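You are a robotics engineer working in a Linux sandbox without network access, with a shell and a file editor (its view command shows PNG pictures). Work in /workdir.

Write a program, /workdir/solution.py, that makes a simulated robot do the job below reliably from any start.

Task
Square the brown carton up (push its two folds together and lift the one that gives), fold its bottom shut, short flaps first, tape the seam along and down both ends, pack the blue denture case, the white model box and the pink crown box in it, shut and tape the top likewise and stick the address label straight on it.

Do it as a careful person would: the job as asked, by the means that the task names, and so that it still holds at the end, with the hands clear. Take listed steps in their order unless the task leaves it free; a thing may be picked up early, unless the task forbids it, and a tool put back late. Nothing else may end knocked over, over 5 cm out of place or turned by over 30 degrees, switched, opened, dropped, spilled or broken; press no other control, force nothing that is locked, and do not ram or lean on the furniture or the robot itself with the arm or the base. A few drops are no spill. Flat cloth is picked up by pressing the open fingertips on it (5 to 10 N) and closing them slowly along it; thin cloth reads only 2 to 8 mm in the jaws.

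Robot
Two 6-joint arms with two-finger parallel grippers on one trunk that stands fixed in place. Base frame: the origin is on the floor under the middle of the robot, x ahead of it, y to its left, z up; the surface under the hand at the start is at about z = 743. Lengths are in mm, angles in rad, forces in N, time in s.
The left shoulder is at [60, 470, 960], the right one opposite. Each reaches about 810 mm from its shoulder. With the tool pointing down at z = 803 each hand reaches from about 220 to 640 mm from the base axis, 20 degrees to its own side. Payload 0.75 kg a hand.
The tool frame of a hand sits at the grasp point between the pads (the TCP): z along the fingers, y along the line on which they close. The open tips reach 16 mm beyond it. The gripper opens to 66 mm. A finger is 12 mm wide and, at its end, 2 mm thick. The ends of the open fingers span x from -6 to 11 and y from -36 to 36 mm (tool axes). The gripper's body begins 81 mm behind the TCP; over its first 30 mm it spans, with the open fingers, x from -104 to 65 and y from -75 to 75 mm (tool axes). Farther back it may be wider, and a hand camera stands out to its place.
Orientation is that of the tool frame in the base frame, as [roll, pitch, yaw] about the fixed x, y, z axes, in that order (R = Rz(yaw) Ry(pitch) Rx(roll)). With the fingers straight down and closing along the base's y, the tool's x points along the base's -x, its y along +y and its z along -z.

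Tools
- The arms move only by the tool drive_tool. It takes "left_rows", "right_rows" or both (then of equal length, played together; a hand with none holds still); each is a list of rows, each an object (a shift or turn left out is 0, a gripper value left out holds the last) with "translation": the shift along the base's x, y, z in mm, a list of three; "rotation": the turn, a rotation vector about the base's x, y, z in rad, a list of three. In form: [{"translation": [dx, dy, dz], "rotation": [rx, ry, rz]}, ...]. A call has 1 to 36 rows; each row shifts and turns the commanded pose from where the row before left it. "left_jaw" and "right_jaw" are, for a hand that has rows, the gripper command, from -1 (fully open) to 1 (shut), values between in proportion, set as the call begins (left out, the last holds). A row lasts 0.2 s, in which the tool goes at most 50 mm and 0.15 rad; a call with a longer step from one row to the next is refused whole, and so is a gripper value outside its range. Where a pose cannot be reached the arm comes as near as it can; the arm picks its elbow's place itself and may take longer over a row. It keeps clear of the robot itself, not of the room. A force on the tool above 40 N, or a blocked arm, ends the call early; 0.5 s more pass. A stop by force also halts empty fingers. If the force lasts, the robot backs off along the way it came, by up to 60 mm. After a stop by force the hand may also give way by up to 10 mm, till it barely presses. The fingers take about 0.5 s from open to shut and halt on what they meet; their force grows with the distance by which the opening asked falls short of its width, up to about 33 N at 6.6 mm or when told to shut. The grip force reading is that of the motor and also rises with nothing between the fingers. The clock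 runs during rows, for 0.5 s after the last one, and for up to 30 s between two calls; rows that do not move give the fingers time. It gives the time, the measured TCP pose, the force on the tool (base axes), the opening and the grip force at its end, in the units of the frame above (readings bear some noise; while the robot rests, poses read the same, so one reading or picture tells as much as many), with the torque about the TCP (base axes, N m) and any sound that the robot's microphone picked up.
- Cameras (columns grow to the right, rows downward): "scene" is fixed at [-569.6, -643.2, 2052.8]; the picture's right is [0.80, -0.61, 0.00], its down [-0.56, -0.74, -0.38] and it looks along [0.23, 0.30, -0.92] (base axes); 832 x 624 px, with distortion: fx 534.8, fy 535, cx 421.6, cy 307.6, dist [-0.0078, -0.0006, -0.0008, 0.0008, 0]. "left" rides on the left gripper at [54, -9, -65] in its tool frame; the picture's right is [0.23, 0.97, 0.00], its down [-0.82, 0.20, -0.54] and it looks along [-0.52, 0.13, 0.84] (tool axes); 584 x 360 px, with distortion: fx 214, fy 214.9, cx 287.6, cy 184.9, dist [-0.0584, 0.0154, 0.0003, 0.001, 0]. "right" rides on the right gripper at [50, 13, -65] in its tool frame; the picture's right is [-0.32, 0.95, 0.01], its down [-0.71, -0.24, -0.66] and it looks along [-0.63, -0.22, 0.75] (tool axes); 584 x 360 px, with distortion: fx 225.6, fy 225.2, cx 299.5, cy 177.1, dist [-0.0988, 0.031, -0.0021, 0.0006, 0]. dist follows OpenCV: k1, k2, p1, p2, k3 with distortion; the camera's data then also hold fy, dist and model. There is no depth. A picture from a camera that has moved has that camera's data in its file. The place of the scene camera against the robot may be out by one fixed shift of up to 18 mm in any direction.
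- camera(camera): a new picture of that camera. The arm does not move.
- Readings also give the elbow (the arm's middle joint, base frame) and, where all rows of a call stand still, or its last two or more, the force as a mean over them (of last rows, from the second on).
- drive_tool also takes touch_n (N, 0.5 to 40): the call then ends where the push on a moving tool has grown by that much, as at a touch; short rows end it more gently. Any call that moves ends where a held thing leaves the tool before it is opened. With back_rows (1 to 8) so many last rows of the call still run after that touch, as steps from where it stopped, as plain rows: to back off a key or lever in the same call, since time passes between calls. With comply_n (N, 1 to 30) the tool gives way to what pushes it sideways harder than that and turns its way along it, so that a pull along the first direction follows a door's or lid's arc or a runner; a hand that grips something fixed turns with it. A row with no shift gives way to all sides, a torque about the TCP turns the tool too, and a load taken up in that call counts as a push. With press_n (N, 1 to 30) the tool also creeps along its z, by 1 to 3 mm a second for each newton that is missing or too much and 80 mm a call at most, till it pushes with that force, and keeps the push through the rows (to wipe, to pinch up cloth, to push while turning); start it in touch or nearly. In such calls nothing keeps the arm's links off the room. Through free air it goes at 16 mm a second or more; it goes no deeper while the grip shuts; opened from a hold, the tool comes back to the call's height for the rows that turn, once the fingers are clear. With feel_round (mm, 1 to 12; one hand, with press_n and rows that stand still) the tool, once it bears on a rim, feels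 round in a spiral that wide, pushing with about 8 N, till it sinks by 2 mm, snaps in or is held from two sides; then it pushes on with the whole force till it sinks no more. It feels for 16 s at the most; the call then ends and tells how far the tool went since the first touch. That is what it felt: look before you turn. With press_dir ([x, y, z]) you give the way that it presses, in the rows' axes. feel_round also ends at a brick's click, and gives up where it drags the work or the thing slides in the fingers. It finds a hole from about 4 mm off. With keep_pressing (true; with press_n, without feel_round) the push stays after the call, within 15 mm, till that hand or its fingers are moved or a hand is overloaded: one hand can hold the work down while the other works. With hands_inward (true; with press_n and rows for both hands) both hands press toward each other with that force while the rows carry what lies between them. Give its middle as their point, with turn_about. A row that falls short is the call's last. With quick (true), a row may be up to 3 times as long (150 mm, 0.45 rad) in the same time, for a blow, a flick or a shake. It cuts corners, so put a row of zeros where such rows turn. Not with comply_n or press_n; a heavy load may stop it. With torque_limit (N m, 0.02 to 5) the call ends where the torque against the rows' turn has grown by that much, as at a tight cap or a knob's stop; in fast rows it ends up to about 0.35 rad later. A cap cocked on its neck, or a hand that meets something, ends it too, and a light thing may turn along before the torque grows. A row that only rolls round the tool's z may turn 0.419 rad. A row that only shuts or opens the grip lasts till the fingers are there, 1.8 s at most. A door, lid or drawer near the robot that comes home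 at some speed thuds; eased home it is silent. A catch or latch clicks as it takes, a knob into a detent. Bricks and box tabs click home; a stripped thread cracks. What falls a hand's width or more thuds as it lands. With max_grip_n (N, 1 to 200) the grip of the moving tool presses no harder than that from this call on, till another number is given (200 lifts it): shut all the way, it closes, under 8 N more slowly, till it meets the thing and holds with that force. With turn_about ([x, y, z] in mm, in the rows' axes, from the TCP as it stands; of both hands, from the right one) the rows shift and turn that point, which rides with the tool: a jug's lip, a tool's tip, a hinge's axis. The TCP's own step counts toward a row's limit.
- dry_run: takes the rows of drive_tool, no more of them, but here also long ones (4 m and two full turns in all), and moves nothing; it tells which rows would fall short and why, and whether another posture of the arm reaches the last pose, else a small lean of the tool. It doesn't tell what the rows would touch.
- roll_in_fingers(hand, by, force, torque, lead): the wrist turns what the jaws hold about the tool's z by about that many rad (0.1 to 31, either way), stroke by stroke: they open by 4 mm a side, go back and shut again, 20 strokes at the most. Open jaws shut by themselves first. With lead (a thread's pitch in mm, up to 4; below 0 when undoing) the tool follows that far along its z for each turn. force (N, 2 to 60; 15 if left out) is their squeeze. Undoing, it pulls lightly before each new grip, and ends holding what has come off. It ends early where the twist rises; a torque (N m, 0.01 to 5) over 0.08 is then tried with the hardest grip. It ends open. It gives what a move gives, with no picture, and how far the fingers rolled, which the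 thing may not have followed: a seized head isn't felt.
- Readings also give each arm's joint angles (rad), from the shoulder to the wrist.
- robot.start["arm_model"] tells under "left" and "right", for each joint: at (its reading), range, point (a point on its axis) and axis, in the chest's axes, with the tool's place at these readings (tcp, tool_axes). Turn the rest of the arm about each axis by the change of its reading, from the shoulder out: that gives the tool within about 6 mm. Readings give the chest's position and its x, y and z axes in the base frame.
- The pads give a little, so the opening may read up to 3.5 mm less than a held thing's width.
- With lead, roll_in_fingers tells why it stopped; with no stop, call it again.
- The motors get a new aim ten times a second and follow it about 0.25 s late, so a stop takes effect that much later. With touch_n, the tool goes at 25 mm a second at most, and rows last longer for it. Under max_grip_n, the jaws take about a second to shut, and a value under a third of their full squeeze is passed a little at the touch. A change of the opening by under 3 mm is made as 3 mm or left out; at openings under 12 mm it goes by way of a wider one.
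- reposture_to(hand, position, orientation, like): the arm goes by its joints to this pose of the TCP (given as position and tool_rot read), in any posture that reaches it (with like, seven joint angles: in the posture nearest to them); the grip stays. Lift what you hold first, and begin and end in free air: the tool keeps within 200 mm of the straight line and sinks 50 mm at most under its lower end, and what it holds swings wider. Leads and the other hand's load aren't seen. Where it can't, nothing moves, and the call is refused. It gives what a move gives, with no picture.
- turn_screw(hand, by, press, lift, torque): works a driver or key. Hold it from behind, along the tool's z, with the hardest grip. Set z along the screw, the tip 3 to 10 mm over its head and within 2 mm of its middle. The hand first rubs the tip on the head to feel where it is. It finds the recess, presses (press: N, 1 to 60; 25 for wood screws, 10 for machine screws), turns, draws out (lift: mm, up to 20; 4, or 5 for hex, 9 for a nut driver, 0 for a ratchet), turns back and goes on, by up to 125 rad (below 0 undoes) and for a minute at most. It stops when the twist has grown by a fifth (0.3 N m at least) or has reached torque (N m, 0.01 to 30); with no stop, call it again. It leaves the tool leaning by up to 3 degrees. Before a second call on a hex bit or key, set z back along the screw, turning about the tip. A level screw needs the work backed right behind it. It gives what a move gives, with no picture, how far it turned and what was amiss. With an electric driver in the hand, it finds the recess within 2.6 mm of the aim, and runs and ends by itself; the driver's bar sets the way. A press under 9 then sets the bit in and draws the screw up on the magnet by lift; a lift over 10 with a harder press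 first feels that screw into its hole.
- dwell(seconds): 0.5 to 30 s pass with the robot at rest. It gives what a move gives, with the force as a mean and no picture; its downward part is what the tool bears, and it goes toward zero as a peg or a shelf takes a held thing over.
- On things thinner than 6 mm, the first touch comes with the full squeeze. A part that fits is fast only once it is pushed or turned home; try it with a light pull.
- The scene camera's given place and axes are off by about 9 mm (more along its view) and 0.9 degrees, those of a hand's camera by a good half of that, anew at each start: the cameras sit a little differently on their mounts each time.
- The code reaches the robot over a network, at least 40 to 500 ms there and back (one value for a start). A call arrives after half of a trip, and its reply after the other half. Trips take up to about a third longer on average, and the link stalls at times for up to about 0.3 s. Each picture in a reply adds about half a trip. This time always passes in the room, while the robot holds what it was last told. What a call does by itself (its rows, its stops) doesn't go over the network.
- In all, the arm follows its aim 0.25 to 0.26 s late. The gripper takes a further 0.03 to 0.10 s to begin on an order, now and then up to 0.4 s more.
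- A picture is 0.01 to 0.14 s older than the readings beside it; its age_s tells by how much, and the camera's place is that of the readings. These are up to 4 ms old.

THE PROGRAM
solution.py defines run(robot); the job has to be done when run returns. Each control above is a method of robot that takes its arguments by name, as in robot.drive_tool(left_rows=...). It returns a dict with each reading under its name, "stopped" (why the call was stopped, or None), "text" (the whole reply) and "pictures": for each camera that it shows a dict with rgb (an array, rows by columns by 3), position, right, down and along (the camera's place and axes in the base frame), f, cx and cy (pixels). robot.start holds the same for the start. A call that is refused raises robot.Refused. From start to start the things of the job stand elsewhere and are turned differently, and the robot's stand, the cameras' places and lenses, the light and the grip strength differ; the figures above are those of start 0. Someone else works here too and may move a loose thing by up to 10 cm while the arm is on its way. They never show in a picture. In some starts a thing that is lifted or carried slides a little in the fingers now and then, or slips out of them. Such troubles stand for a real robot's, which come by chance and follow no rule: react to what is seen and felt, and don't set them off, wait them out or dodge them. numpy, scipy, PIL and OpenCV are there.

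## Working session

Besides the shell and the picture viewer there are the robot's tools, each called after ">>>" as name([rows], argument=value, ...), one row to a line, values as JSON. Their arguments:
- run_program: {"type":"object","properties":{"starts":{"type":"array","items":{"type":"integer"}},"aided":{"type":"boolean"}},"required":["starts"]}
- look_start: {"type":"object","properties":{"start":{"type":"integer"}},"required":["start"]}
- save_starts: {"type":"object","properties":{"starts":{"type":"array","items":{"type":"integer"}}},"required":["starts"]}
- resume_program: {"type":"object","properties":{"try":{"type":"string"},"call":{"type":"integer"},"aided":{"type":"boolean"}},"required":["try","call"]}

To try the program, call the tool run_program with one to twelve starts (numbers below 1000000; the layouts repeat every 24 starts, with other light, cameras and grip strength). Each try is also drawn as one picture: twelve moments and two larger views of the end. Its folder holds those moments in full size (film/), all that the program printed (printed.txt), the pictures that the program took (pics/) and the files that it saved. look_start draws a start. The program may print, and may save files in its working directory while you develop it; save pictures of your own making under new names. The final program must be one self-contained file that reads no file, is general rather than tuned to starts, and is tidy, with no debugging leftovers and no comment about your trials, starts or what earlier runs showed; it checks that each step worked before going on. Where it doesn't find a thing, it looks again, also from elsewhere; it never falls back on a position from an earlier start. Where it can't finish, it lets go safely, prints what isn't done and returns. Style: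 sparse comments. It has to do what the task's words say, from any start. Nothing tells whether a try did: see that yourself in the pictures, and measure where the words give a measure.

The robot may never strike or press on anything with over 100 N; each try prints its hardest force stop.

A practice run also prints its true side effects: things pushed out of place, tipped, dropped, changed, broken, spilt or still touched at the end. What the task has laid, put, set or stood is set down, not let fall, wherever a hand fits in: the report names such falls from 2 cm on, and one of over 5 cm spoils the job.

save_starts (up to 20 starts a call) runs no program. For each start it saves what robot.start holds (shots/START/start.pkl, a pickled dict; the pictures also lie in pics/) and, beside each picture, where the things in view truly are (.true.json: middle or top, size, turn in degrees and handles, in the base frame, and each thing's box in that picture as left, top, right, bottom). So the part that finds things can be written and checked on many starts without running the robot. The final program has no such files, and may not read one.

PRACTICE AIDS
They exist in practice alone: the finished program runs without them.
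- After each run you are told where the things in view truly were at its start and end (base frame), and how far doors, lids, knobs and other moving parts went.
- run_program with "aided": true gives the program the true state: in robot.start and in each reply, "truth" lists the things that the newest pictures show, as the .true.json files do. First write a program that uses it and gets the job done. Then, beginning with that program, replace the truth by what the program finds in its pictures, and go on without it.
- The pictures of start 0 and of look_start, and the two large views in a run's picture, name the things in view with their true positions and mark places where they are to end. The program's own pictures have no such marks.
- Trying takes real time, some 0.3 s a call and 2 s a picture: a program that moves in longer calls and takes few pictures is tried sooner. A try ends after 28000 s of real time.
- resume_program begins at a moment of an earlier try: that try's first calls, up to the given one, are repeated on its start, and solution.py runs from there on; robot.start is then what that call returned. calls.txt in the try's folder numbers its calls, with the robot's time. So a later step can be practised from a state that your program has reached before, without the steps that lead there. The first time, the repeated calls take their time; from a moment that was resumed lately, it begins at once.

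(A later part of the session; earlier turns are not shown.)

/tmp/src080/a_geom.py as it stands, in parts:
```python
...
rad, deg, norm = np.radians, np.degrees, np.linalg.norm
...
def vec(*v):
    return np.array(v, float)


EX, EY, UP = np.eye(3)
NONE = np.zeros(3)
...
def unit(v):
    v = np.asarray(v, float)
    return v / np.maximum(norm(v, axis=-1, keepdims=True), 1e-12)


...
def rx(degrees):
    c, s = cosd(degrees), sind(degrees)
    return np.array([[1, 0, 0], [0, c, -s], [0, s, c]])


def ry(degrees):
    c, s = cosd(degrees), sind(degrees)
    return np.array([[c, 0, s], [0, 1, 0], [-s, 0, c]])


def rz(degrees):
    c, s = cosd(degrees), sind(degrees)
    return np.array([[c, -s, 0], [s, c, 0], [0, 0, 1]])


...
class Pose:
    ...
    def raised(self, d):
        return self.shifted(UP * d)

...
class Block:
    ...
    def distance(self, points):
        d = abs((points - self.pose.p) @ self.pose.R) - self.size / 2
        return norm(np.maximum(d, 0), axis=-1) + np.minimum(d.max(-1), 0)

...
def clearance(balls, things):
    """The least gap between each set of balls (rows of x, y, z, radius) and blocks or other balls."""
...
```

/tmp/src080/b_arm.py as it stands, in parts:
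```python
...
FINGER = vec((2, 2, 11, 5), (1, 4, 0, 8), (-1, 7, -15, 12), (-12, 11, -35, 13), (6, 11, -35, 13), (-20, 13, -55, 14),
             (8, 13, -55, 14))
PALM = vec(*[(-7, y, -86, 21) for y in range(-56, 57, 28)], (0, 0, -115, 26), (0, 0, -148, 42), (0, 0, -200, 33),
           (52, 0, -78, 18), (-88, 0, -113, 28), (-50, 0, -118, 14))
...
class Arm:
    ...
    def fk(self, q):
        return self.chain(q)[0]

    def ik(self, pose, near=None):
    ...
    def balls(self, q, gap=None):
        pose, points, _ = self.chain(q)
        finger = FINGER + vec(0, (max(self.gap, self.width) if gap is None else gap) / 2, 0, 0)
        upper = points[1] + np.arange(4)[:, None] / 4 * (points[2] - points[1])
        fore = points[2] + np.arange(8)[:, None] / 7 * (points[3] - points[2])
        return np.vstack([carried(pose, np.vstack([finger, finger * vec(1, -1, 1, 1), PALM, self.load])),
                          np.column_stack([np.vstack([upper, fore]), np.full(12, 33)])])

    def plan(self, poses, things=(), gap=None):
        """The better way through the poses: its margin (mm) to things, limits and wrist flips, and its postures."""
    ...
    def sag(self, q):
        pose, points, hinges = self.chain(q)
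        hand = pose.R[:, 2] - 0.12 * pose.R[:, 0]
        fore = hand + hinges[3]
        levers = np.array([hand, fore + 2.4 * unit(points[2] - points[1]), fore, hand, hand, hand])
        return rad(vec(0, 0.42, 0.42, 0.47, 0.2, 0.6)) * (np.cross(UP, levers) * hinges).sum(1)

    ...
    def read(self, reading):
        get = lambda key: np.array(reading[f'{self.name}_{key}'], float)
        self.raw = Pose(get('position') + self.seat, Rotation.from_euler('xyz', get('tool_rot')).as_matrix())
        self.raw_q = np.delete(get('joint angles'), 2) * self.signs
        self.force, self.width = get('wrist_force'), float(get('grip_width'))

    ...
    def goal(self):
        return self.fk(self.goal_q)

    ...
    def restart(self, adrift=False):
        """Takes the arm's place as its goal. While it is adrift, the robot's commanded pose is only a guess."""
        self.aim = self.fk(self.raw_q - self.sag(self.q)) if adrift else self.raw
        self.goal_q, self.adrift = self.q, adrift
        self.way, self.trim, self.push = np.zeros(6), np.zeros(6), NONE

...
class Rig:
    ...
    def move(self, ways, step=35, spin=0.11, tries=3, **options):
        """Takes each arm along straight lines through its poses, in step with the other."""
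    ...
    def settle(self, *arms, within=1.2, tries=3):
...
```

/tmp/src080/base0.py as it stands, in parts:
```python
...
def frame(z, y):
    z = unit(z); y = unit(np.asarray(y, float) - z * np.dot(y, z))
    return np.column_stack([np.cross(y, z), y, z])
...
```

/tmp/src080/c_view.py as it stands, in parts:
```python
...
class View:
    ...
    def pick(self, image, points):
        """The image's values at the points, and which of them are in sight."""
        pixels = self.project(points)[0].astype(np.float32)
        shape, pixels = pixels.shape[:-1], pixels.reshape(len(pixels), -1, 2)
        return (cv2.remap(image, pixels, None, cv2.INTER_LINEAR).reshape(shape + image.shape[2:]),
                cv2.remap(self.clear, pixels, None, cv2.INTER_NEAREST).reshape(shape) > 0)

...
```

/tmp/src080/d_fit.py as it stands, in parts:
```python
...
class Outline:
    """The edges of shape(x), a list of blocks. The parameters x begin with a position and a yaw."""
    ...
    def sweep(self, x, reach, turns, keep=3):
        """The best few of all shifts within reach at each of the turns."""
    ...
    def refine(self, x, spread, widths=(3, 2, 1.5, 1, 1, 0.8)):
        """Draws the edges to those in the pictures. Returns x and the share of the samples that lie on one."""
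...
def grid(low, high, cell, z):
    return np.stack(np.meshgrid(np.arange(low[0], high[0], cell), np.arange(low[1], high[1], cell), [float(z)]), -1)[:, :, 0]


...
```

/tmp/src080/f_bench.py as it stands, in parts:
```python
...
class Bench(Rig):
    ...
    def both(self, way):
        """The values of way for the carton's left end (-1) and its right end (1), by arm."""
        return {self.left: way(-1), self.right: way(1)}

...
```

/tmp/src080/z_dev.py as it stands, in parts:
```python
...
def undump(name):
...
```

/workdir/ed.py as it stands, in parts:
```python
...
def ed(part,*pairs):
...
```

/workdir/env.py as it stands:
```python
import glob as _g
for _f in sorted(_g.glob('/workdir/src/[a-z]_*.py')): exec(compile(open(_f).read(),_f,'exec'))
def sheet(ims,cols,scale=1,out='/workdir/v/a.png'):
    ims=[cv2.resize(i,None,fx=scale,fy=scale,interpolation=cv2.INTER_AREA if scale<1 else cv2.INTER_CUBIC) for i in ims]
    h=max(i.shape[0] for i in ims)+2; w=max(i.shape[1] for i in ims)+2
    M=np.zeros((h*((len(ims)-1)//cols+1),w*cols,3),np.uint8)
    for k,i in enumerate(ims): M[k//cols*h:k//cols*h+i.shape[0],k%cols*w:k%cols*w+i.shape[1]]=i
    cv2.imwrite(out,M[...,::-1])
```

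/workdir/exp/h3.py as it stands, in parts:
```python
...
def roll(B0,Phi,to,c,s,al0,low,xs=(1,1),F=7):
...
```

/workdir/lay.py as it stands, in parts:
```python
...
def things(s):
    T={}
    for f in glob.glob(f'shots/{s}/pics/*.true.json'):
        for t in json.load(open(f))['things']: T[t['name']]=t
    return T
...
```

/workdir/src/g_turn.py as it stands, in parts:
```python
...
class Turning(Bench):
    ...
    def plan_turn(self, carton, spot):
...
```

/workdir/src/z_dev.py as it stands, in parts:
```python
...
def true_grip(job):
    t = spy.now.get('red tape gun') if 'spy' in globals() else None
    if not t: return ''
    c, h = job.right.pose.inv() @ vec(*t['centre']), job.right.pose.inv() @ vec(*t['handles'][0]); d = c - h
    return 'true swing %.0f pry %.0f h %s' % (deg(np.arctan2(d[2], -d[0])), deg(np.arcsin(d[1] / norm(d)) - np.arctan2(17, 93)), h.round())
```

View /workdir/v/a.png

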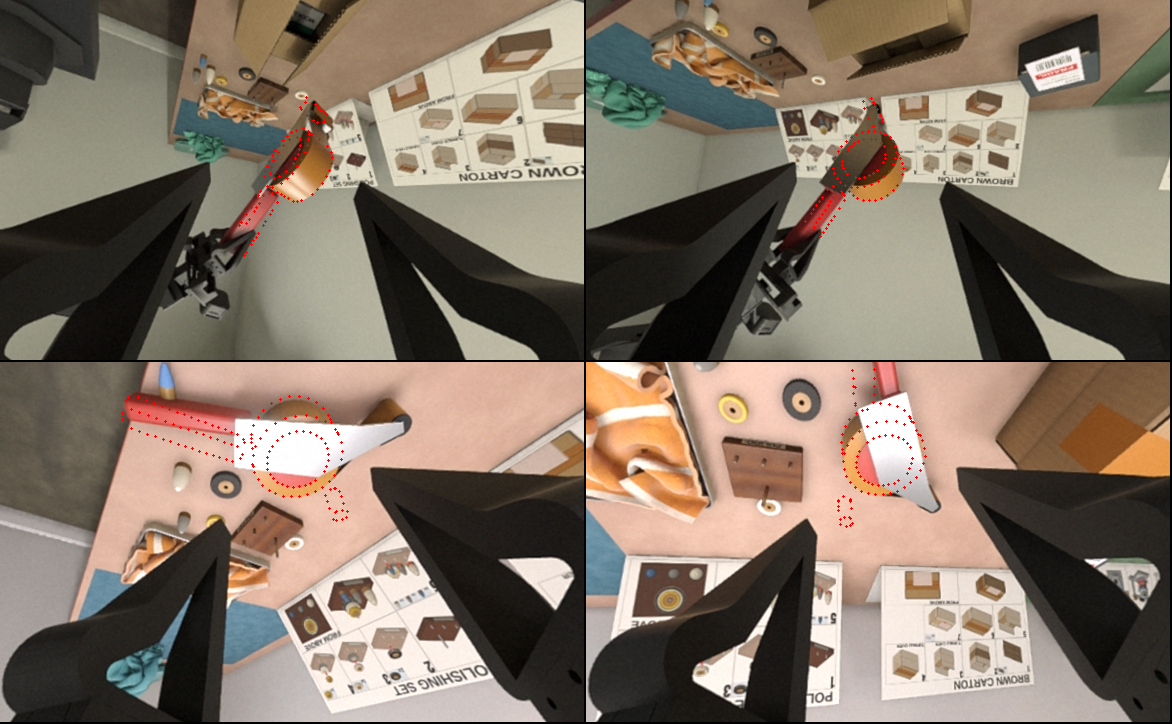

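```bash
cd /workdir && for d in runs/080_start* runs/076_start*; do grep -E '> lay [0-9-]|> held|lay_gun:' $d/log.txt | awk -v d=${d#runs/} '/held/{h=$0; sub(/.*held /,"",h)} /> lay/{if(o)print o; o=d" "h" "$4$5$6; n=0} /lay_gun:/{split($2,a,":"); L[a[2]]=$0; if(a[2]!=last){last=a[2]}; if($0~/w2[0-9]/ && $2!=first){ if(n==0){first=$2} else o=o" |"$5" lag"$7" F"$11}; n++} END{if(o)print o}' | sed -E 's/  +/ /g; s/true swing/sw/' | cut -c1-230; done
```

```text
080_start0 [ -6. 1. 4. 131. 1. 0.] 0.56 sw 131 pry 0 h [ 3. -1. 20.] 19[61,40] |290,189,134 lag-1,-0,1 F0,2,-1 |290,189,84 lag-1,-0,-3 F-1,1,3 |337,68,-138 lag-2,-2,-3 F-1,-6,8
080_start0 [ -4. 2. 0. 131. 1. 1.] 0.58 sw 132 pry 1 h [-2. -1. 20.] 19[61,40] |359,139,202 lag0,0,0 F2,0,-2 |359,139,147 lag0,0,0 F1,2,-0 |387,12,-70 lag-2,0,-2 F-1,-6,3
080_start10 [ -7. 2. 0. 135. 0. 1.] 0.62 sw 136 pry 0 h [ 7. 2. 20.] 21[65,40] |204,151,137 lag-1,-1,1 F0,1,-0 |204,151,84 lag-1,-1,-1 F-1,1,2 |227,107,-136 lag-3,-3,-4 F2,-5,3
080_start11 [-14. 2. 0. 144. 1. 0.] 0.55 sw 145 pry 0 h [ 9. 1. 30.] -2[74,0] |394,83,87 lag-2,-0,-0 F-1,1,2 |395,-115,-142 lag-3,-0,1 F0,-5,2
080_start11 [-12. 2. 2. 136. 1. 1.] 0.54 sw 137 pry 1 h [ 7. 0. 27.] -1[74,0] |373,46,142 lag-2,-1,-0 F-1,-0,4 |385,-117,-73 lag-3,-1,1 F-0,-4,3
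080_start18 [-11. 3. 5. 136. 1. 1.] 0.49 sw 136 pry 0 h [13. -2. 15.] 18[74,40] |272,127,73 lag-2,0,1 F-0,-1,-0 |281,-1,-137 lag-1,-3,-4 F1,-6,9
080_start18 [ -1. 2. 3. 144. 1. 0.] 0.53 sw 144 pry 1 h [ 4. -2. 9.] 18[74,40] |261,176,144 lag-1,1,0 F-2,-0,1 |279,21,-71 lag-1,-2,-2 F1,-5,9
080_start19 [-12. 1. 4. 148. 0. 1.] 0.58 sw 148 pry -0 h [10. -0. 21.] 20[78,40] |275,148,86 lag2,-0,0 F-1,1,-0 |237,19,-138 lag4,-1,-3 F-0,-7,6
080_start19 [ -6. -0. 2. 131. 0. 0.] 0.58 sw 132 pry -0 h [ 1. 1. 22.] 20[61,40] |268,177,203 lag1,0,1 F-0,0,0 |267,177,147 lag1,1,2 F-1,0,0 |242,50,-71 lag2,-1,-2 F-0,-5,2
080_start20 [-10. 3. 4. 138. -0. 1.] 0.49 sw 138 pry -1 h [ 6. 2. 17.] 18[68,40] |305,142,82 lag-1,1,0 F-1,0,0 |327,26,-138 lag-4,-3,-4 F-1,-8,9
080_start20 [ -2. 4. 2. 145. -0. 1.] 0.46 sw 145 pry -1 h [-2. 2. 14.] 18[75,40] |313,175,141 lag-2,0,2 F0,0,1 |344,65,-71 lag-2,-2,-3 F1,-6,8
080_start20 [ -4. 3. 2. 137. -0. 1.] 0.48 sw 137 pry -1 h [-1. 2. 16.] 18[67,40] |314,173,143 lag-2,1,2 F-1,0,-2 |346,63,-72 lag-4,-2,-2 F1,-5,2
080_start21 [-12. 0. 3. 142. -0. 1.] 0.6 sw 143 pry -1 h [10. 1. 22.] 15[72,40] |237,142,137 lag1,0,2 F2,-8,-5 |236,145,94 lag2,-3,-9 F-1,1,8 |198,-46,-143 lag2,-2,1 F2,-8,10
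080_start21 [ -7. 1. 1. 132. 0. 1.] 0.6 sw 133 pry -1 h [ 4. 1. 22.] 20[62,40] |265,115,158 lag0,-3,-8 F-0,0,7 |223,-72,-74 lag2,-2,1 F1,-6,9
080_start23 [-11. 3. 9. 141. -0. 2.] 0.54 sw 142 pry -0 h [16. -3. 15.] 20[71,40] |253,168,97 lag1,-2,-11 F-1,-1,7 |300,134,-132 lag-6,-4,-8 F2,-7,11
080_start23 [-12. 2. 4. 133. -1. 1.] 0.56 sw 134 pry -2 h [13. -3. 21.] 20[63,40] |252,169,99 lag0,-2,-12 F-0,0,8
080_start5 [-10. 1. 5. 148. 0. 0.] 0.47 sw 149 pry 1 h [12. 0. 21.] 20[78,40] |242,98,86 lag-3,-1,-1 F-0,2,1 |249,17,-137 lag-1,-3,-4 F0,-9,9
080_start6 [ -5. 4. 0. 137. 1. 0.] 0.43 sw 138 pry 0 h [ 4. 6. 17.] 17[67,40]
080_start8 [ -9. 2. 2. 140. 1. 1.] 0.51 sw 140 pry 1 h [ 4. -2. 25.] 15[70,30] |207,108,137 lag-1,-1,0 F-1,0,1 |206,108,86 lag0,-1,-3 F2,1,4 |268,-73,-141 lag-1,-3,-1 F4,-6,12
080_start8 [-19. 2. 2. 143. 1. 0.] 0.54 sw 144 pry 0 h [13. -3. 30.] 13[73,30] |180,39,162 lag-5,-1,-1 F1,0,3 |208,-158,-74 lag-2,-2,0 F3,-7,11
076_start0 [ -5. 1. 3. 131. 1. 1.] 0.54 sw 132 pry 0 h [ 1. -1. 21.] 19[61,40] |255,210,135 lag-1,-1,-0 F1,1,1 |255,211,83 lag-1,-1,-3 F1,2,3 |305,89,-139 lag-2,-0,-2 F0,-6,6
076_start0 [ -5. 1. 4. 138. 1. 1.] 0.53 sw 139 pry 1 h [ 3. 0. 20.] 19[68,40] |246,208,132 lag-2,0,3 F2,9,-4 |243,207,133 lag1,1,2 F0,3,-8 |242,208,80 lag2,1,-1 F0,1,1 |296,89,-138 lag-2,-1,-2 F1,-7,5
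076_start0 [ 1. 0. 4. 135. 0. 0.] 0.52 sw 136 pry -0 h [-3. -0. 16.] 19[65,40] |244,209,130 lag-0,-0,0 F-0,1,1 |245,210,78 lag-1,-1,-2 F0,1,2 |294,94,-138 lag-2,-2,-2 F0,-6,5
076_start13 [ -5. 3. 4. 136. 0. 1.] 0.62 sw 137 pry 0 h [ 2. 4. 23.] 17[66,30] |414,43,133 lag-2,1,-0 F2,-1,-0 |412,44,78 lag0,-0,-1 F0,0,0 |318,-117,-141 lag-2,-2,-1 F-0,-8,11
076_start13 [ 1. 3. 1. 134. 1. 1.] 0.58 sw 135 pry 0 h [-4. 5. 21.] 19[64,30] |396,113,142 lag1,-2,-1 F0,-1,0 |325,-56,-74 lag-1,-3,-0 F-0,-7,5
076_start15 [-11. 2. 3. 133. 0. 1.] 0.58 sw 133 pry -0 h [11. 2. 21.] 20[71,40] |219,95,82 lag-1,-4,-10 F-0,1,6 |218,-8,-141 lag1,-4,-2 F-0,-8,10
076_start15 [ -4. 1. 3. 141. 0. 0.] 0.5 sw 141 pry -0 h [ 7. 3. 16.] 20[71,40] |209,165,147 lag-0,-1,-1 F-1,1,3 |231,37,-72 lag2,-4,-2 F2,-6,10
076_start17 [ -6. 2. -1. 143. 0. 1.] 0.58 sw 144 pry 0 h [ 9. 1. 21.] 19[73,30] |368,84,81 lag-0,-2,-2 F-0,1,3 |222,-40,-142 lag0,-1,0 F0,-5,2
076_start17 [-15. 1. 2. 136. -0. 0.] 0.54 sw 137 pry -0 h [17. 0. 26.] 19[66,40] |357,178,161 lag2,-2,-4 F-0,1,3 |243,19,-72 lag0,-1,-1 F2,-7,11
076_start2 [ -7. 2. 3. 137. 0. 1.] 0.52 sw 137 pry 0 h [ 9. -4. 14.] 3[67,20] |217,133,136 lag1,1,0 F-2,1,-1 |218,134,87 lag-0,-0,-5 F-0,1,4 |235,85,-137 lag-2,-1,-3 F3,-8,4
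076_start2 [ -5. 3. 3. 136. 0. 1.] 0.57 sw 137 pry -0 h [ 7. -3. 13.] 3[66,20] |240,139,203 lag-0,0,0 F-1,1,-1 |240,138,150 lag-0,1,-2 F-0,2,2 |253,90,-68 lag-2,-1,-3 F3,-9,3
076_start22 [-10. 2. 1. 137. 1. 1.] 0.6 sw 137 pry 0 h [10. -5. 16.] 21[75,40] |226,58,129 lag-1,-1,-1 F-2,-0,-9 |226,60,79 lag-0,-3,-6 F-2,1,4 |241,-98,-140 lag2,-4,-2 F-0,-6,12
076_start22 [ -9. 0. 0. 140. 1. 0.] 0.57 sw 140 pry 0 h [10. -5. 17.] 21[70,40] |199,161,151 lag-0,1,-0 F-1,1,2 |244,-21,-73 lag3,-3,-1 F3,-5,10
076_start7 [-17. 5. 4. 147. 1. 0.] 0.48 sw 147 pry 0 h [21. -3. 17.] 10[85,0] |324,-40,133 lag-1,0,-1 F1,-1,-9 |324,-39,80 lag-1,-1,-3 F-1,-1,6 |219,-170,-147 lag1,0,4 F-2,-6,10
076_start7 [-13. 4. 7. 144. -9. 2.] 0.47 sw 142 pry -9 h [17. -5. 13.] 14[74,0] |344,-12,142 lag1,0,-2 F-1,6,-5 |345,-9,90 lag-0,-2,-6 F-3,1,6 |222,-167,-144 lag0,1,1 F0,-10,21
076_start7 [-11. 4. -2. 132. 1. 0.] 0.49 sw 132 pry 1 h [10. -3. 22.] 16[62,0] |374,38,153 lag0,-2,-2 F0,-0,5 |278,-136,-76 lag1,1,3 F1,-5,9
076_start8 [ -9. 2. 0. 139. 1. 1.] 0.53 sw 139 pry 0 h [ 3. -3. 27.] 14[77,30] |244,44,74 lag-2,-2,-3 F-2,0,3 |284,-110,-142 lag-1,-2,-0 F2,-6,9
```

```bash
cd /workdir && for d in runs/080_start*; do grep -E 'take_gun:(1678|1685)|> held' $d/log.txt | awk -v d=${d#runs/} '/:1678/{if(o)print o; o=d" grip "$5" lag"$7" "$12; n=0} /:1685/{o=o" |lag"$7" F"$11} /held/{if(!n++){h=$0; sub(/.*true swing/,"",h); o=o" "h}} END{if(o)print o}' | sed -E 's/  +/ /g' | cut -c1-200; done
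```

```text
080_start0 grip 330,72,-141 lag-0,-0,-0 w22 |lag-1,1,2 F1,-1,-9 |lag-2,2,4 F-0,-11,-3 |lag-1,-1,2 F2,0,-9 121 pry 0 h [ 1. -1. 17.]
080_start0 grip 387,21,-75 lag-1,1,1 w22 |lag-2,2,2 F0,-1,-8 |lag-2,3,7 F-1,-11,-4 |lag-1,1,2 F1,-1,-10 118 pry -0 h [-4. -1. 16.]
080_start10 grip 231,109,-142 lag-0,0,1 w22 |lag-1,0,-0 F-2,2,-7 |lag-2,1,8 F1,-9,-3 |lag-1,-1,2 F0,2,-9 116 pry 0 h [ 3. 1. 17.]
080_start10 grip 258,41,-73 lag-1,1,1 w22
080_start10 grip 259,29,-72 lag1,1,-0 w22 |lag1,-2,-5 F0,0,-7 |lag-0,-1,-1 F-1,-8,-3 |lag-0,-4,-5 F-0,1,-10 115 pry 0 h [25. 1. 14.]
080_start11 grip 393,-95,-144 lag-0,3,2 w22 |lag-2,2,0 F-1,-6,-5 |lag-3,2,5 F-1,-7,-2 |lag0,0,1 F1,2,-9 116 pry -0 h [ 2. 1. 27.]
080_start11 grip 388,-111,-76 lag-0,2,1 w22 |lag-1,3,0 F1,-2,-6 |lag-2,3,8 F-1,-9,-2 |lag-0,1,-0 F1,1,-9 113 pry -0 h [ 0. 1. 24.]
080_start18 grip 279,9,-143 lag-1,0,1 w22 |lag-1,1,-0 F-0,-0,-8 |lag-0,3,4 F1,-10,-3 |lag-2,1,-1 F-1,0,-8 124 pry 0 h [ 5. -2. 9.]
080_start18 grip 278,26,-75 lag0,-1,0 w22 |lag-0,2,2 F-1,-1,-9 |lag-3,3,6 F2,-11,-4 |lag-2,-0,-1 F-1,-0,-9 121 pry -0 h [ 0. -2. 4.]
080_start19 grip 240,28,-141 lag0,1,0 w22 |lag2,2,4 F-1,1,-8 |lag1,3,8 F1,-10,-4 |lag2,1,5 F-0,1,-10 129 pry -0 h [ 3. -0. 21.]
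080_start19 grip 240,53,-75 lag-0,0,1 w22 |lag1,1,3 F-2,2,-10 |lag1,3,8 F2,-10,-3 |lag0,-0,4 F-1,2,-9 108 pry -0 h [-2. 0. 18.]
080_start20 grip 321,36,-142 lag-0,-2,-1 w22 |lag-1,1,-0 F1,2,-8 |lag-2,4,6 F-1,-8,-3 |lag-2,1,2 F1,2,-9 138 pry -1 h [ 2. 2. 15.]
080_start20 grip 344,71,-76 lag1,-2,-1 w22 |lag-1,2,1 F-0,2,-8 |lag-0,4,7 F-1,-8,-3 |lag-1,1,2 F0,2,-9 126 pry -0 h [-7. 2. 8.]
080_start20 grip 344,68,-77 lag-0,0,0 w22 |lag-3,1,1 F0,1,-9 |lag-1,2,8 F1,-9,-4 |lag-2,0,3 F1,1,-9 112 pry -0 h [-6. 2. 10.]
080_start21 grip 200,-37,-141 lag1,-0,1 w22 |lag-1,1,1 F1,-5,-5 |lag-1,2,10 F1,-8,-4 |lag-1,1,6 F-1,0,-10 142 pry -0 h [ 5. 1. 19.]
080_start21 grip 224,-72,-74 lag1,1,-1 w22 |lag-0,2,2 F1,-4,-6 |lag-1,2,10 F1,-9,-4 |lag-0,1,6 F-1,0,-9 124 pry -0 h [ 2. 1. 18.]
080_start23 grip 284,143,-138 lag0,-1,-2 w22 |lag-1,2,1 F-1,1,-8 |lag-2,3,8 F2,-10,-3 |lag-0,3,4 F1,-0,-9 130 pry -0 h [10. -3. 14.]
080_start23 grip 296,141,-142 lag-0,-1,-0 w22 |lag1,2,2 F-1,1,-8 |lag-1,2,8 F1,-9,-3 |lag-1,0,4 F1,-0,-9 136 pry 0 h [ 6. -3. 16.]
080_start5 grip 246,30,-141 lag-0,0,0 w22 |lag-0,2,5 F-1,1,-9 |lag-3,4,12 F1,-11,-4 |lag-3,1,6 F1,0,-10 119 pry 0 h [ 3. 0. 21.]
080_start6 grip 428,-28,-143 lag-1,-1,0 w22 |lag-1,2,1 F-1,-3,-6 |lag-0,0,-3 F-2,-8,3 |lag0,2,3 F1,2,-8 138 pry -0 h [ 1. 6. 14.]
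080_start8 grip 266,-64,-142 lag0,-1,0 w22 |lag-1,1,1 F1,-3,-7 |lag3,1,-1 F1,-8,1 |lag2,1,2 F-0,0,-10 128 pry -0 h [-1. -2. 23.]
080_start8 grip 219,-121,-75 lag0,1,1 w22 |lag-3,1,2 F2,-2,-7 |lag1,-1,1 F1,-5,-1 |lag3,-0,4 F0,1,-9 122 pry 1 h [-3. -3. 23.]
```

```bash
cd /workdir && export OMP_NUM_THREADS=1; cat > /tmp/f.py <<'E'
exec(open('t1.py').read())
job,n,T=undump('runs/080_start6/502.pkl')
spot=Pose((340,-200,job.floor),rz(-88))
ways,m=job.plan_turn(job.carton,spot); print(m)
a=job.left; print('offset',deg(a.offset),a.seat)
mm,tr=a.plan(ways[a]); q=a.ik(ways[a][1],tr[0])
for name,qq in (('true',q),('cmd',q-a.offset-a.sag(q))):
    B=a.balls(qq,36); d=job.things['stand'][0].distance(B[:,:3])-B[:,3]; i=d.argmin(); print(name,i,B[i],d[i], deg(qq))
    P=a.fk(qq); print('  D405 corners',[ (P@vec(x,y,z)).round() for x,z in((-100,-90),(-113,-130)) for y in (-21,21)])
E
python3 /tmp/f.py; grep -l "meet the robot's body" runs/07[6-9]*/log.txt runs/080*/log.txt; ls runs/079*
```

```text
11.79428382690417
offset [ 2.6 -0.1 -0.  -7.8 -1.2 -0.4] [1.3 1.7 5. ]
true 14 [219.1  55.3 851.5  21. ] 11.79428382690417 [-60.3  34.5 119.6  18.3 -53.9  38.1]
  D405 corners [array([181.,  31., 940.]), array([211.,  33., 970.]), array([163.,  65., 957.]), array([192.,  67., 987.])]
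cmd 14 [193.3  49.5 856.1  21. ] -8.21196217668419 [-62.8  33.4 119.   26.  -52.9  38.5]
  D405 corners [array([146.,  31., 941.]), array([173.,  27., 973.]), array([132.,  67., 958.]), array([159.,  63., 989.])]
runs/076_start6/log.txt
runs/076_start8/log.txt
runs/080_start6/log.txt
691.pkl
calls.txt
film
film.png
log.txt
printed.txt
probe.pkl
solution.py
```

```bash
cd /workdir && export OMP_NUM_THREADS=1
cat src/a_geom.py | sed -n 60,203p; cat > /tmp/f.py <<'E'
exec(open('t1.py').read())
vs=[]
for n in (506,509,512,542,545):
    job,v,T=undump('runs/080_start23/v%d.pkl'%n); 
    if n>540: vs+=v
g=job.gun
pose=lambda x: frame(x)@Pose(R=rx(180+x[4])@ry(x[5]))@Pose(-g.hub)
shape=lambda x:[pose(x)@p for p in g.parts]
x=vec(525,-396,762,35,0,0); O=Outline(shape,x,vs); x=O.sweep(x,8,range(-6,7,2))[0]; x,sh=O.refine(x,(5,5,2,4,3,3)); print(x,sh,job.floor)
P=pose(x); ims=[]
pts=grid((-310,-40),(40,130),0.5,-28)
for v in vs:
    im=v.pick(v.rgb.astype(np.float32),P@pts)[0].astype(np.uint8).copy()
    for X in range(-300,41,50): cv2.line(im,(int((X+310)*2),0),(int((X+310)*2),12),(0,0,0)); cv2.putText(im,str(X),(int((X+310)*2),25),0,.4,(0,0,0))
    for Y in range(0,121,20): cv2.line(im,(0,int((Y+40)*2)),(700,int((Y+40)*2)),(0,120,0)); cv2.putText(im,str(Y),(2,int((Y+40)*2)),0,.4,(0,0,0))
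    ims.append(im)
sheet(ims,1)
E
python3 /tmp/f.py
```

```text
def rz(degrees):
    c, s = cosd(degrees), sind(degrees)
    return np.array([[c, -s, 0], [s, c, 0], [0, 0, 1]])


def turn(v):
    return cv2.Rodrigues(np.asarray(v, float))[0]


def turn_of(R):
    return Rotation.from_matrix(R).as_rotvec()


def heading(v):
    return deg(np.arctan2(v[1], v[0]))


class Pose:
    def __init__(self, p=NONE, R=None):
        self.p = np.array(p, float)
        self.R = np.eye(3) if R is None else R

    def __matmul__(self, other):
        if isinstance(other, Pose):
            return Pose(self.p + self.R @ other.p, self.R @ other.R)
        if isinstance(other, Block):
            return type(other)(self @ other.pose, other.size)
        return np.asarray(other, float) @ self.R.T + self.p

    def inv(self):
        return Pose(-self.R.T @ self.p, self.R.T)

    def shifted(self, d):
        return Pose(self.p + d, self.R)

    def raised(self, d):
        return self.shifted(UP * d)

    def ahead(self, d):
        return self.shifted(self.R[:, 2] * d)

    def toward(self, other, t):
        return Pose(self.p + t * (other.p - self.p), turn(t * turn_of(other.R @ self.R.T)) @ self.R)

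    def angle_to(self, other):
        return np.arccos(np.clip(((self.R * other.R).sum() - 1) / 2, -1, 1))

    def steps_to(self, other, step, spin):
        return int(max(norm(other.p - self.p) / step, self.angle_to(other) / spin)) + 1

    @property
    def yaw(self):
        return heading(self.R[:, 0])


class Block:
    def __init__(self, pose, size):
        self.pose, self.size = pose, np.array(size, float)

    @property
    def corners(self):
        return self.pose @ (CORNERS * self.size / 2)

    def distance(self, points):
        d = abs((points - self.pose.p) @ self.pose.R) - self.size / 2
        return norm(np.maximum(d, 0), axis=-1) + np.minimum(d.max(-1), 0)

    def edges(self, step):
        """Samples of the edges: place (in half sizes), direction, and the normal where it is only an outline."""
        return np.array([(np.roll((t, a, b), axis), np.roll(EX, axis), NONE)
                         for axis, length in enumerate(self.size) for a in (-1, 1) for b in (-1, 1)
                         for t in np.linspace(-1, 1, int(length / step) + 2)[1:-1]]).reshape(-1, 3, 3)

    def crossings(self, eye, rays):
        return (vec(-1, 1)[:, None, None] * (self.size / 2 - 0.2) - eye) / (rays + 1e-9)

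    def hides(self, eye, points):
        t = self.crossings((eye - self.pose.p) @ self.pose.R, (points - eye) @ self.pose.R)
        return np.maximum(t.min(0).max(-1), 0) < np.minimum(t.max(0).min(-1), 1)


class Drum(Block):
    def edges(self, step):
        rims = [(R[:, 0] + UP * end, R[:, 1], NONE) for R in map(rz, range(0, 360, 12)) for end in (-1, 1)]
        return np.array(rims + [(R[:, 0] + UP * t, UP, R[:, 0]) for R in map(rz, range(0, 360, 15))
                                for t in np.linspace(-0.8, 0.8, 6)])

    def crossings(self, eye, rays):
        a, b = (rays[:, :2] ** 2).sum(1) + 1e-9, rays[:, :2] @ eye[:2]
        root = np.sqrt(np.maximum(b * b - a * (eye[:2] @ eye[:2] - (0.49 * self.size[0]) ** 2), 0))
        return np.stack([np.array([-b - root, root - b]) / a, super().crossings(eye, rays)[..., 2]], -1)


class Rounded(Block):
    def __init__(self, pose, size, radius):
        super().__init__(pose, size)
        self.radius = radius

    def edges(self, step):
        normals = [vec(0, cosd(a), sind(a)) for a in np.arange(7.5, 360, 15)]
        core = self.size / 2 - self.radius
        return np.array([((np.roll(np.sign(n) + t * EX, axis) * core + np.roll(n, axis) * self.radius) / self.size * 2,
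                          np.roll(EX, axis), np.roll(n, axis))
                         for axis in range(3) for n in normals for t in np.linspace(-1, 1, int(2 * core[axis] / step) + 1)])

    def crossings(self, eye, rays):
        return Block(self.pose, self.size - 0.9 * self.radius).crossings(eye, rays)


def span(low, high):
    return Block(Pose((vec(*low) + high) / 2), vec(*high) - low)


def clearance(balls, things):
    """The least gap between each set of balls (rows of x, y, z, radius) and blocks or other balls."""
    balls = np.asarray(balls)
    flat = balls.reshape(-1, 4)
    gaps = [t.distance(flat[:, :3]) if isinstance(t, Block) else (cdist(flat[:, :3], t[:, :3]) - t[:, 3]).min(1, initial=999)
            for t in things]
    return (np.min(gaps, axis=0) - flat[:, 3]).reshape(balls.shape[:-1]).min(-1)


def carried(pose, balls):
    return np.column_stack([pose @ balls[:, :3], balls[:, 3]])


def filled(poses, step=60, spin=0.35):
    """The poses with further ones between them."""
    out = poses[:1]
    for a, b in zip(poses, poses[1:]):
        n = a.steps_to(b, step, spin)
        out += [a.toward(b, i / n) for i in range(1, n)] + [b]
    return out


def pointing(tilt, bearing=0, roll=0):
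    """A tool that points down, tilted toward a bearing, with its camera on the lower side unless rolled."""
    return rz(bearing) @ ry(180 - tilt) @ rz(roll)


def tip_at(point, R, across=2.5):
    return Pose(np.asarray(point, float) - R @ vec(across, 0, 16), R)


[ 526.8 -396.2  762.8   34.2   -2.7    2. ] 0.45691906005221933 736.8284472635244
```

View /workdir/v/a.png

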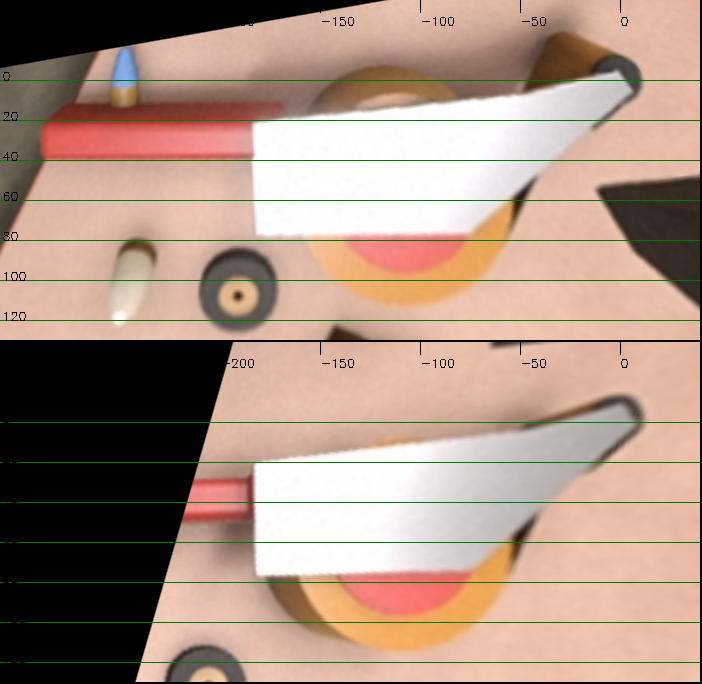

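```bash
cd /workdir && cat ed.py; cat > /tmp/e.py <<'E'
from ed import ed
ed('a','''def span(low, high):''','''class Wedge(Block):
    """A thin plate that tapers toward +x, like the side of the tape gun."""
    starts = vec((-1, -0.38, 0), (0.93, -1, 0), (1, -0.8, 0), (0.13, 0.98, 0), (-1, 1, 0))
    sides = np.roll(starts, -1, 0) - starts

    def edges(self, step):
        return np.array([(start + t * side, unit(side * self.size), NONE) for start, side in zip(self.starts, self.sides)
                         for t in np.linspace(0, 1, int(norm(side * self.size) / 2 / step) + 2)[1:-1]])

    def crossings(self, eye, rays):
        normals = unit(np.cross(self.sides * self.size, UP))
        limits = (normals * (self.starts * self.size / 2 - eye)).sum(1) - vec(1.5, 999)[:, None, None]
        return np.dstack([limits / (rays @ normals.T + 1e-9), super().crossings(eye, rays)])


def span(low, high):''')
ed('b','''NO_LOAD = np.zeros((0, 4))
''','''NO_LOAD = np.zeros((0, 4))
STAND = span((-200, -600, 0), (187, 600, 845))
''','self.restart(adrift=True)','self.restart()',
'''    def plan(self, poses''','''    def gaps(self, postures, things, gap=None):
        """The clearance from the things, and from the stand as the robot's own guard reckons it."""
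        commanded = np.array([self.balls(q - self.offset, gap)[:2 * len(FINGER) + len(PALM)] for q in postures])
        return np.minimum(clearance([self.balls(q, gap) for q in postures], things),
                          clearance(commanded - (*self.seat, 0), [STAND]) + 3)

    def plan(self, poses''',
'margin = min(margin, clearance([self.balls(q, gap) for q in track], things).min())','margin = min(margin, self.gaps(track, things, gap).min())',
('    def restart(self','        self.way, self.trim'),'''    def restart(self):
        """Takes the arm's place as its goal. While it is adrift, the robot's commanded pose is only a guess."""
        self.aim, self.goal_q, self.adrift = self.fk(self.raw_q - self.sag(self.q)), self.q, True
''',
"{'stand': [span((-200, -600, 0), (187, 600, 845))]}","{'stand': [STAND]}",
'''        for arm in moved if reply['stopped'] else short:
            arm.restart(adrift=not reply['stopped'])''','''        for arm in self.arms if reply['stopped'] else short:
            arm.restart()''',
'at_ends = clearance([arm.balls(q) for q in ends], things)','at_ends = arm.gaps(ends, things)',
'(clearance([arm.balls(q) for q in qs], things) > need)','(arm.gaps(qs, things) > need)')
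ed('h','''        self.move({arm: (start @ hand).raised(10) for arm, hand in hands.items()})
''','''        self.move({arm: (start @ hand).raised(10) for arm, hand in hands.items()})
        self.settle(*self.arms, within=3)
''',
'''            self.move(folds(back=7), 4, pushes=self.both(lambda e: NONE))
            self.settle(right, within=0.6)
            self.move(folds(back=-1), 2)
''','''            self.move(folds(back=7), 4, pushes={right: NONE})
            self.settle(right, within=0.6)
            self.move(folds(back=-1), 2, pushes={left: along - 2 * UP})
''',
'''            self.move(folds(slope, part * slide), 7, pushes={left: push * (1, 1, 0), right: -push})
''','''            with contextlib.suppress(Failed):
                self.move(folds(slope, part * slide), 7, pushes={left: push * (1, 1, 0), right: -push})
''','if abs(apart - norm(diagonal)) > 9 + 6 * (slope < 30):','if self.stopped or abs(apart - norm(diagonal)) > 9 + 6 * (slope < 30):',
'(3.4, 2.4, 4.4, 3.4, 5.5, 1.5, 3.4, 4.4)','(4.6, 5.8, 3.4, 7, 4.6, 2.2, 5.8, 3.4)')
E
python3 /tmp/e.py; sed -n 1,58p src/a_geom.py; grep -n "def restart" -A6 src/b_arm.py
```

```text
import glob
def ed(part,*pairs):
    f=glob.glob(f'/workdir/src/{part}_*.py')[0]; s=open(f).read()
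    for a,b in zip(pairs[::2],pairs[1::2]):
        if isinstance(a,tuple):
            assert s.count(a[0])==1,(s.count(a[0]),a[0]); i=s.index(a[0]); j=s.index(a[1],i+1) if a[1] else len(s); s=s[:i]+b+s[j:]
        else:
            assert s.count(a)==1,(s.count(a),a); s=s.replace(a,b)
    open(f,'w').write(s)
"""Sets up a flat carton, tapes its bottom, packs three things, tapes its top and labels it."""
import contextlib
import copy
import itertools
from functools import cached_property

import cv2
import numpy as np
from scipy import ndimage, sparse
from scipy.sparse.csgraph import connected_components, shortest_path
from scipy.spatial import ConvexHull
from scipy.spatial.distance import cdist
from scipy.spatial.transform import Rotation

rad, deg, norm = np.radians, np.degrees, np.linalg.norm


class Failed(Exception):
    """A step did not work out."""


# ---------------------------------------------------------------- geometry

def vec(*v):
    return np.array(v, float)


EX, EY, UP = np.eye(3)
NONE = np.zeros(3)
CORNERS = vec(*itertools.product((-1, 1), repeat=3))


def unit(v):
    v = np.asarray(v, float)
    return v / np.maximum(norm(v, axis=-1, keepdims=True), 1e-12)


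def sind(a):
    return np.sin(rad(a))


def cosd(a):
    return np.cos(rad(a))


def wrap(a, period=2 * np.pi):
    return (a + period / 2) % period - period / 2


def rx(degrees):
    c, s = cosd(degrees), sind(degrees)
    return np.array([[1, 0, 0], [0, c, -s], [0, s, c]])


def ry(degrees):
    c, s = cosd(degrees), sind(degrees)
    return np.array([[c, 0, s], [0, 1, 0], [-s, 0, c]])

145:    def restart(self):
146-        """Takes the arm's place as its goal. While it is adrift, the robot's commanded pose is only a guess."""
147-        self.aim, self.goal_q, self.adrift = self.fk(self.raw_q - self.sag(self.q)), self.q, True
148-        self.way, self.trim, self.push = np.zeros(6), np.zeros(6), NONE
149-
150-    def want(self, q, push):
151-        """The command that brings the joints to q, with allowance for sag, friction and the wanted push."""
```

```bash
cd /workdir && grep -n "carry_gun" src/*.py; cat dry_more.py; cat dry2.sh; sed -n 1,200p dry.py | head -70
```

```text
src/j_tape.py:34:    def carry_gun(self, play=0):
src/j_tape.py:63:        self.carry_gun(12)
src/j_tape.py:98:        self.carry_gun(20)
src/j_tape.py:119:                    self.carry_gun(x[3])
HeldGun.find=lambda s,v:(changed(s.x,4,0),1)
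class _O:
    def __init__(s,*a,**k): pass
    def refine(s,x,*a): return x,1
    def sweep(s,x,*a): return [x]
Outline=_O
_p=Rig.play
def _play(s,tracks,pushes=None,gaps=None,**o):
    r=_p(s,tracks,pushes,gaps,**o); s.heard='rip snap'; names=[f.name for f in traceback.extract_stack()]
    if 'take_gun' in names and s.right.gap==0: s.right.width=20
    return r
Rig.play=_play
Taping.bare_spots=lambda s:(setattr(s.carton,"taped",True),s.put(s.carton,changed(s.carton.x,range(5,9),90)),s.locate_carton(),[s.look(s.carton.rim @ (-104 * a.side, 0, -10), [a], 290, 2, (40, 48, 32)) for a in s.free_arms()],vec())[-1]
def inverted(s):
    s.carton=s.carton.turned(next(s.spots(s.work_cost,range(-100,-40,8)))); s.put(s.carton,changed(s.carton.x,range(5,9),90)); s.carton.taped=True
    for a in s.arms: arrive(a,a.ik(Pose((300,480*a.side,1060),pointing(0)),vec(0,0,2,0,1,0)))
Job.inverted=inverted
_p2=Rig.play
def _play2(s,*a,**o):
    r=_p2(s,*a,**o)
    if {'pack','move_box'} & {f.name for f in traceback.extract_stack()}:
        for a in s.arms:
            if a.gap==0: a.width=getattr(s,"ww",50)
    return r
Rig.play=_play2
_bn=Packing.bring_near
def bn(s,b):
    s.n=getattr(s,'n',0)+1
    if s.n>4: raise Failed('too many relays')
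    _bn(s,b)
Packing.bring_near=bn
Rig.hop=lambda s,a,q:Rig.play(s,{a:between(a.goal_q,q)},hop=1)
_pu=Packing.pick_up
def pu(s,b,a,g): s.ww=box_width(b.x[4:],g); _pu(s,b,a,g)
Packing.pick_up=pu
_O.best=lambda s,x,o:x
_lf=Label.find
Label.find=lambda s,v,a,f:(changed(s.x,3,job.carton.x[3]) if f>job.floor+5 else s.x,1)
_cl=Turning.clamp
def cl(s,ways,gap):
    for a,w in ways.items():
        m,tr=a.plan(w,s.around('carton'),gap)
        if m<3:
            r=[a.room(q) for q in tr]; B=[a.balls(q,gap) for q in tr]
            print('   CL',a.name,'room',round(min(r)*100),'at',int(np.argmin(r)),[(k[:5],round(v.min()),f'{v.argmin()}/{len(v)}') for k in s.things if k!='carton' and (v:=clearance(B,s.things[k])).min()<3])
    _cl(s,ways,gap)
Turning.clamp=cl
#!/bin/bash
# dry2.sh 'steps' [flags]: all 24 layouts on two CPUs
cd /workdir; export OMP_NUM_THREADS=1; s="$1"; shift
python3 dry.py "$s" $(seq 0 11) "$@" > /tmp/d1 2>&1 & python3 dry.py "$s" $(seq 12 23) "$@" > /tmp/d2 2>&1; wait
cat /tmp/d1 /tmp/d2 | sed -E 's/ +/ /g; s/ calls.*cpu/ cpu/; s/left/L/g; s/right/R/g; s/turn to|pack |\. ?/ /g; s/[][]//g; s/ +/ /g' | awk '/^[0-9]+ sim/{print $0 b; b=""; next}{b=b " |" $0} END{print b}'
"""kinematic dry run from data/jN.pkl (or a run state): dry.py 'steps' N|path ..."""
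exec(open('/workdir/t1.py').read())
def where(): return [f'{f.name}:{f.lineno}' for f in traceback.extract_stack() if f.filename[-12:-3].strip('/') and '/src/' in f.filename and 'b_arm' not in f.filename and 'z_dev' not in f.filename][-2:]
class Fake:
    class Refused(Exception): pass
    rows=calls=pics=0
def arrive(a,q): a.goal_q=q; a.raw_q=q-a.offset; a.raw=a.fk(a.raw_q); a.width=a.gap
def play(self,tracks,pushes=None,gaps=None,hold=0,**o):
    n=max([len(t) for t in tracks.values()]+[0]); at=lambda a,i:(tracks.get(a) or [a.goal_q])[min(i,len(tracks.get(a) or [0])-1)]; Fake.rows+=n+hold+2.5; Fake.calls+=1
    for a,v in (gaps or {}).items(): a.gap=a.width=v
    cl=[clearance(self.left.balls(at(self.left,i)),[self.right.balls(at(self.right,i))]) for i in range(0,n,2)]
    if cl and min(cl)<4: print('    arms %.0f'%min(cl),where())
    for a,t in tracks.items():
        if not t: continue
        r=[a.room(q) for q in t]; i=int(np.argmin(r)); j=abs(np.diff([a.goal_q]+t,axis=0)).max(); w=min(abs(q[4]) for q in t)
        if r[i]<.02 or j>.65 or w<.12 and not o.get('hop'): print('   ',a.name,'room %.2f jump %.2f wrist %.2f'%(r[i],j,w),deg(t[i]).round(),where())
        B=[a.balls(q) for q in t[::-2]]
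        for name,th in self.things.items():
            if name not in('carton',) and th and (c:=clearance(B,th).min())<-9 and '-c' in sys.argv: print('   ',a.name,name,round(c),where())
        arrive(a,t[-1])
    return True
Rig.play=play; Rig.hop=lambda s,a,q:play(s,{a:between(a.goal_q,q)},hop=1)
def pictures(s,*arms): Fake.pics+=len(arms); return [None]*len(arms)
Bench.pictures=pictures
for c in (Carton,Box,Gun,Label): c.find=lambda s,*a:(s.x,1)
if os.path.exists('/workdir/dry_more.py'): exec(open('/workdir/dry_more.py').read())
if '-v' not in sys.argv: trace=lambda *a:a[0] in('turn to','label','trouble')+('pack',)*('-p' in sys.argv) and print('  ',*a)
for s in sys.argv[2:]:
    if s[0]=='-': continue
    job=undump(f'data/j{s}.pkl') if s.isdigit() else undump(f'runs/{s}.pkl')[0]; job.robot=Fake; t=time.process_time(); Fake.rows=Fake.calls=Fake.pics=0
    for a in job.arms: arrive(a,a.goal_q)
    try:
        for step in sys.argv[1].split(): eval('job.'+step+'()'*('(' not in step))
    except Failed as e: print('   FAILED',step,e,[f.name+':%d'%f.lineno for f in traceback.extract_tb(e.__traceback__)[2:]])
    print(s,'sim %.0fs calls %d pics %d cpu %.1f'%(Fake.rows*.2,Fake.calls,Fake.pics,time.process_time()-t))
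```

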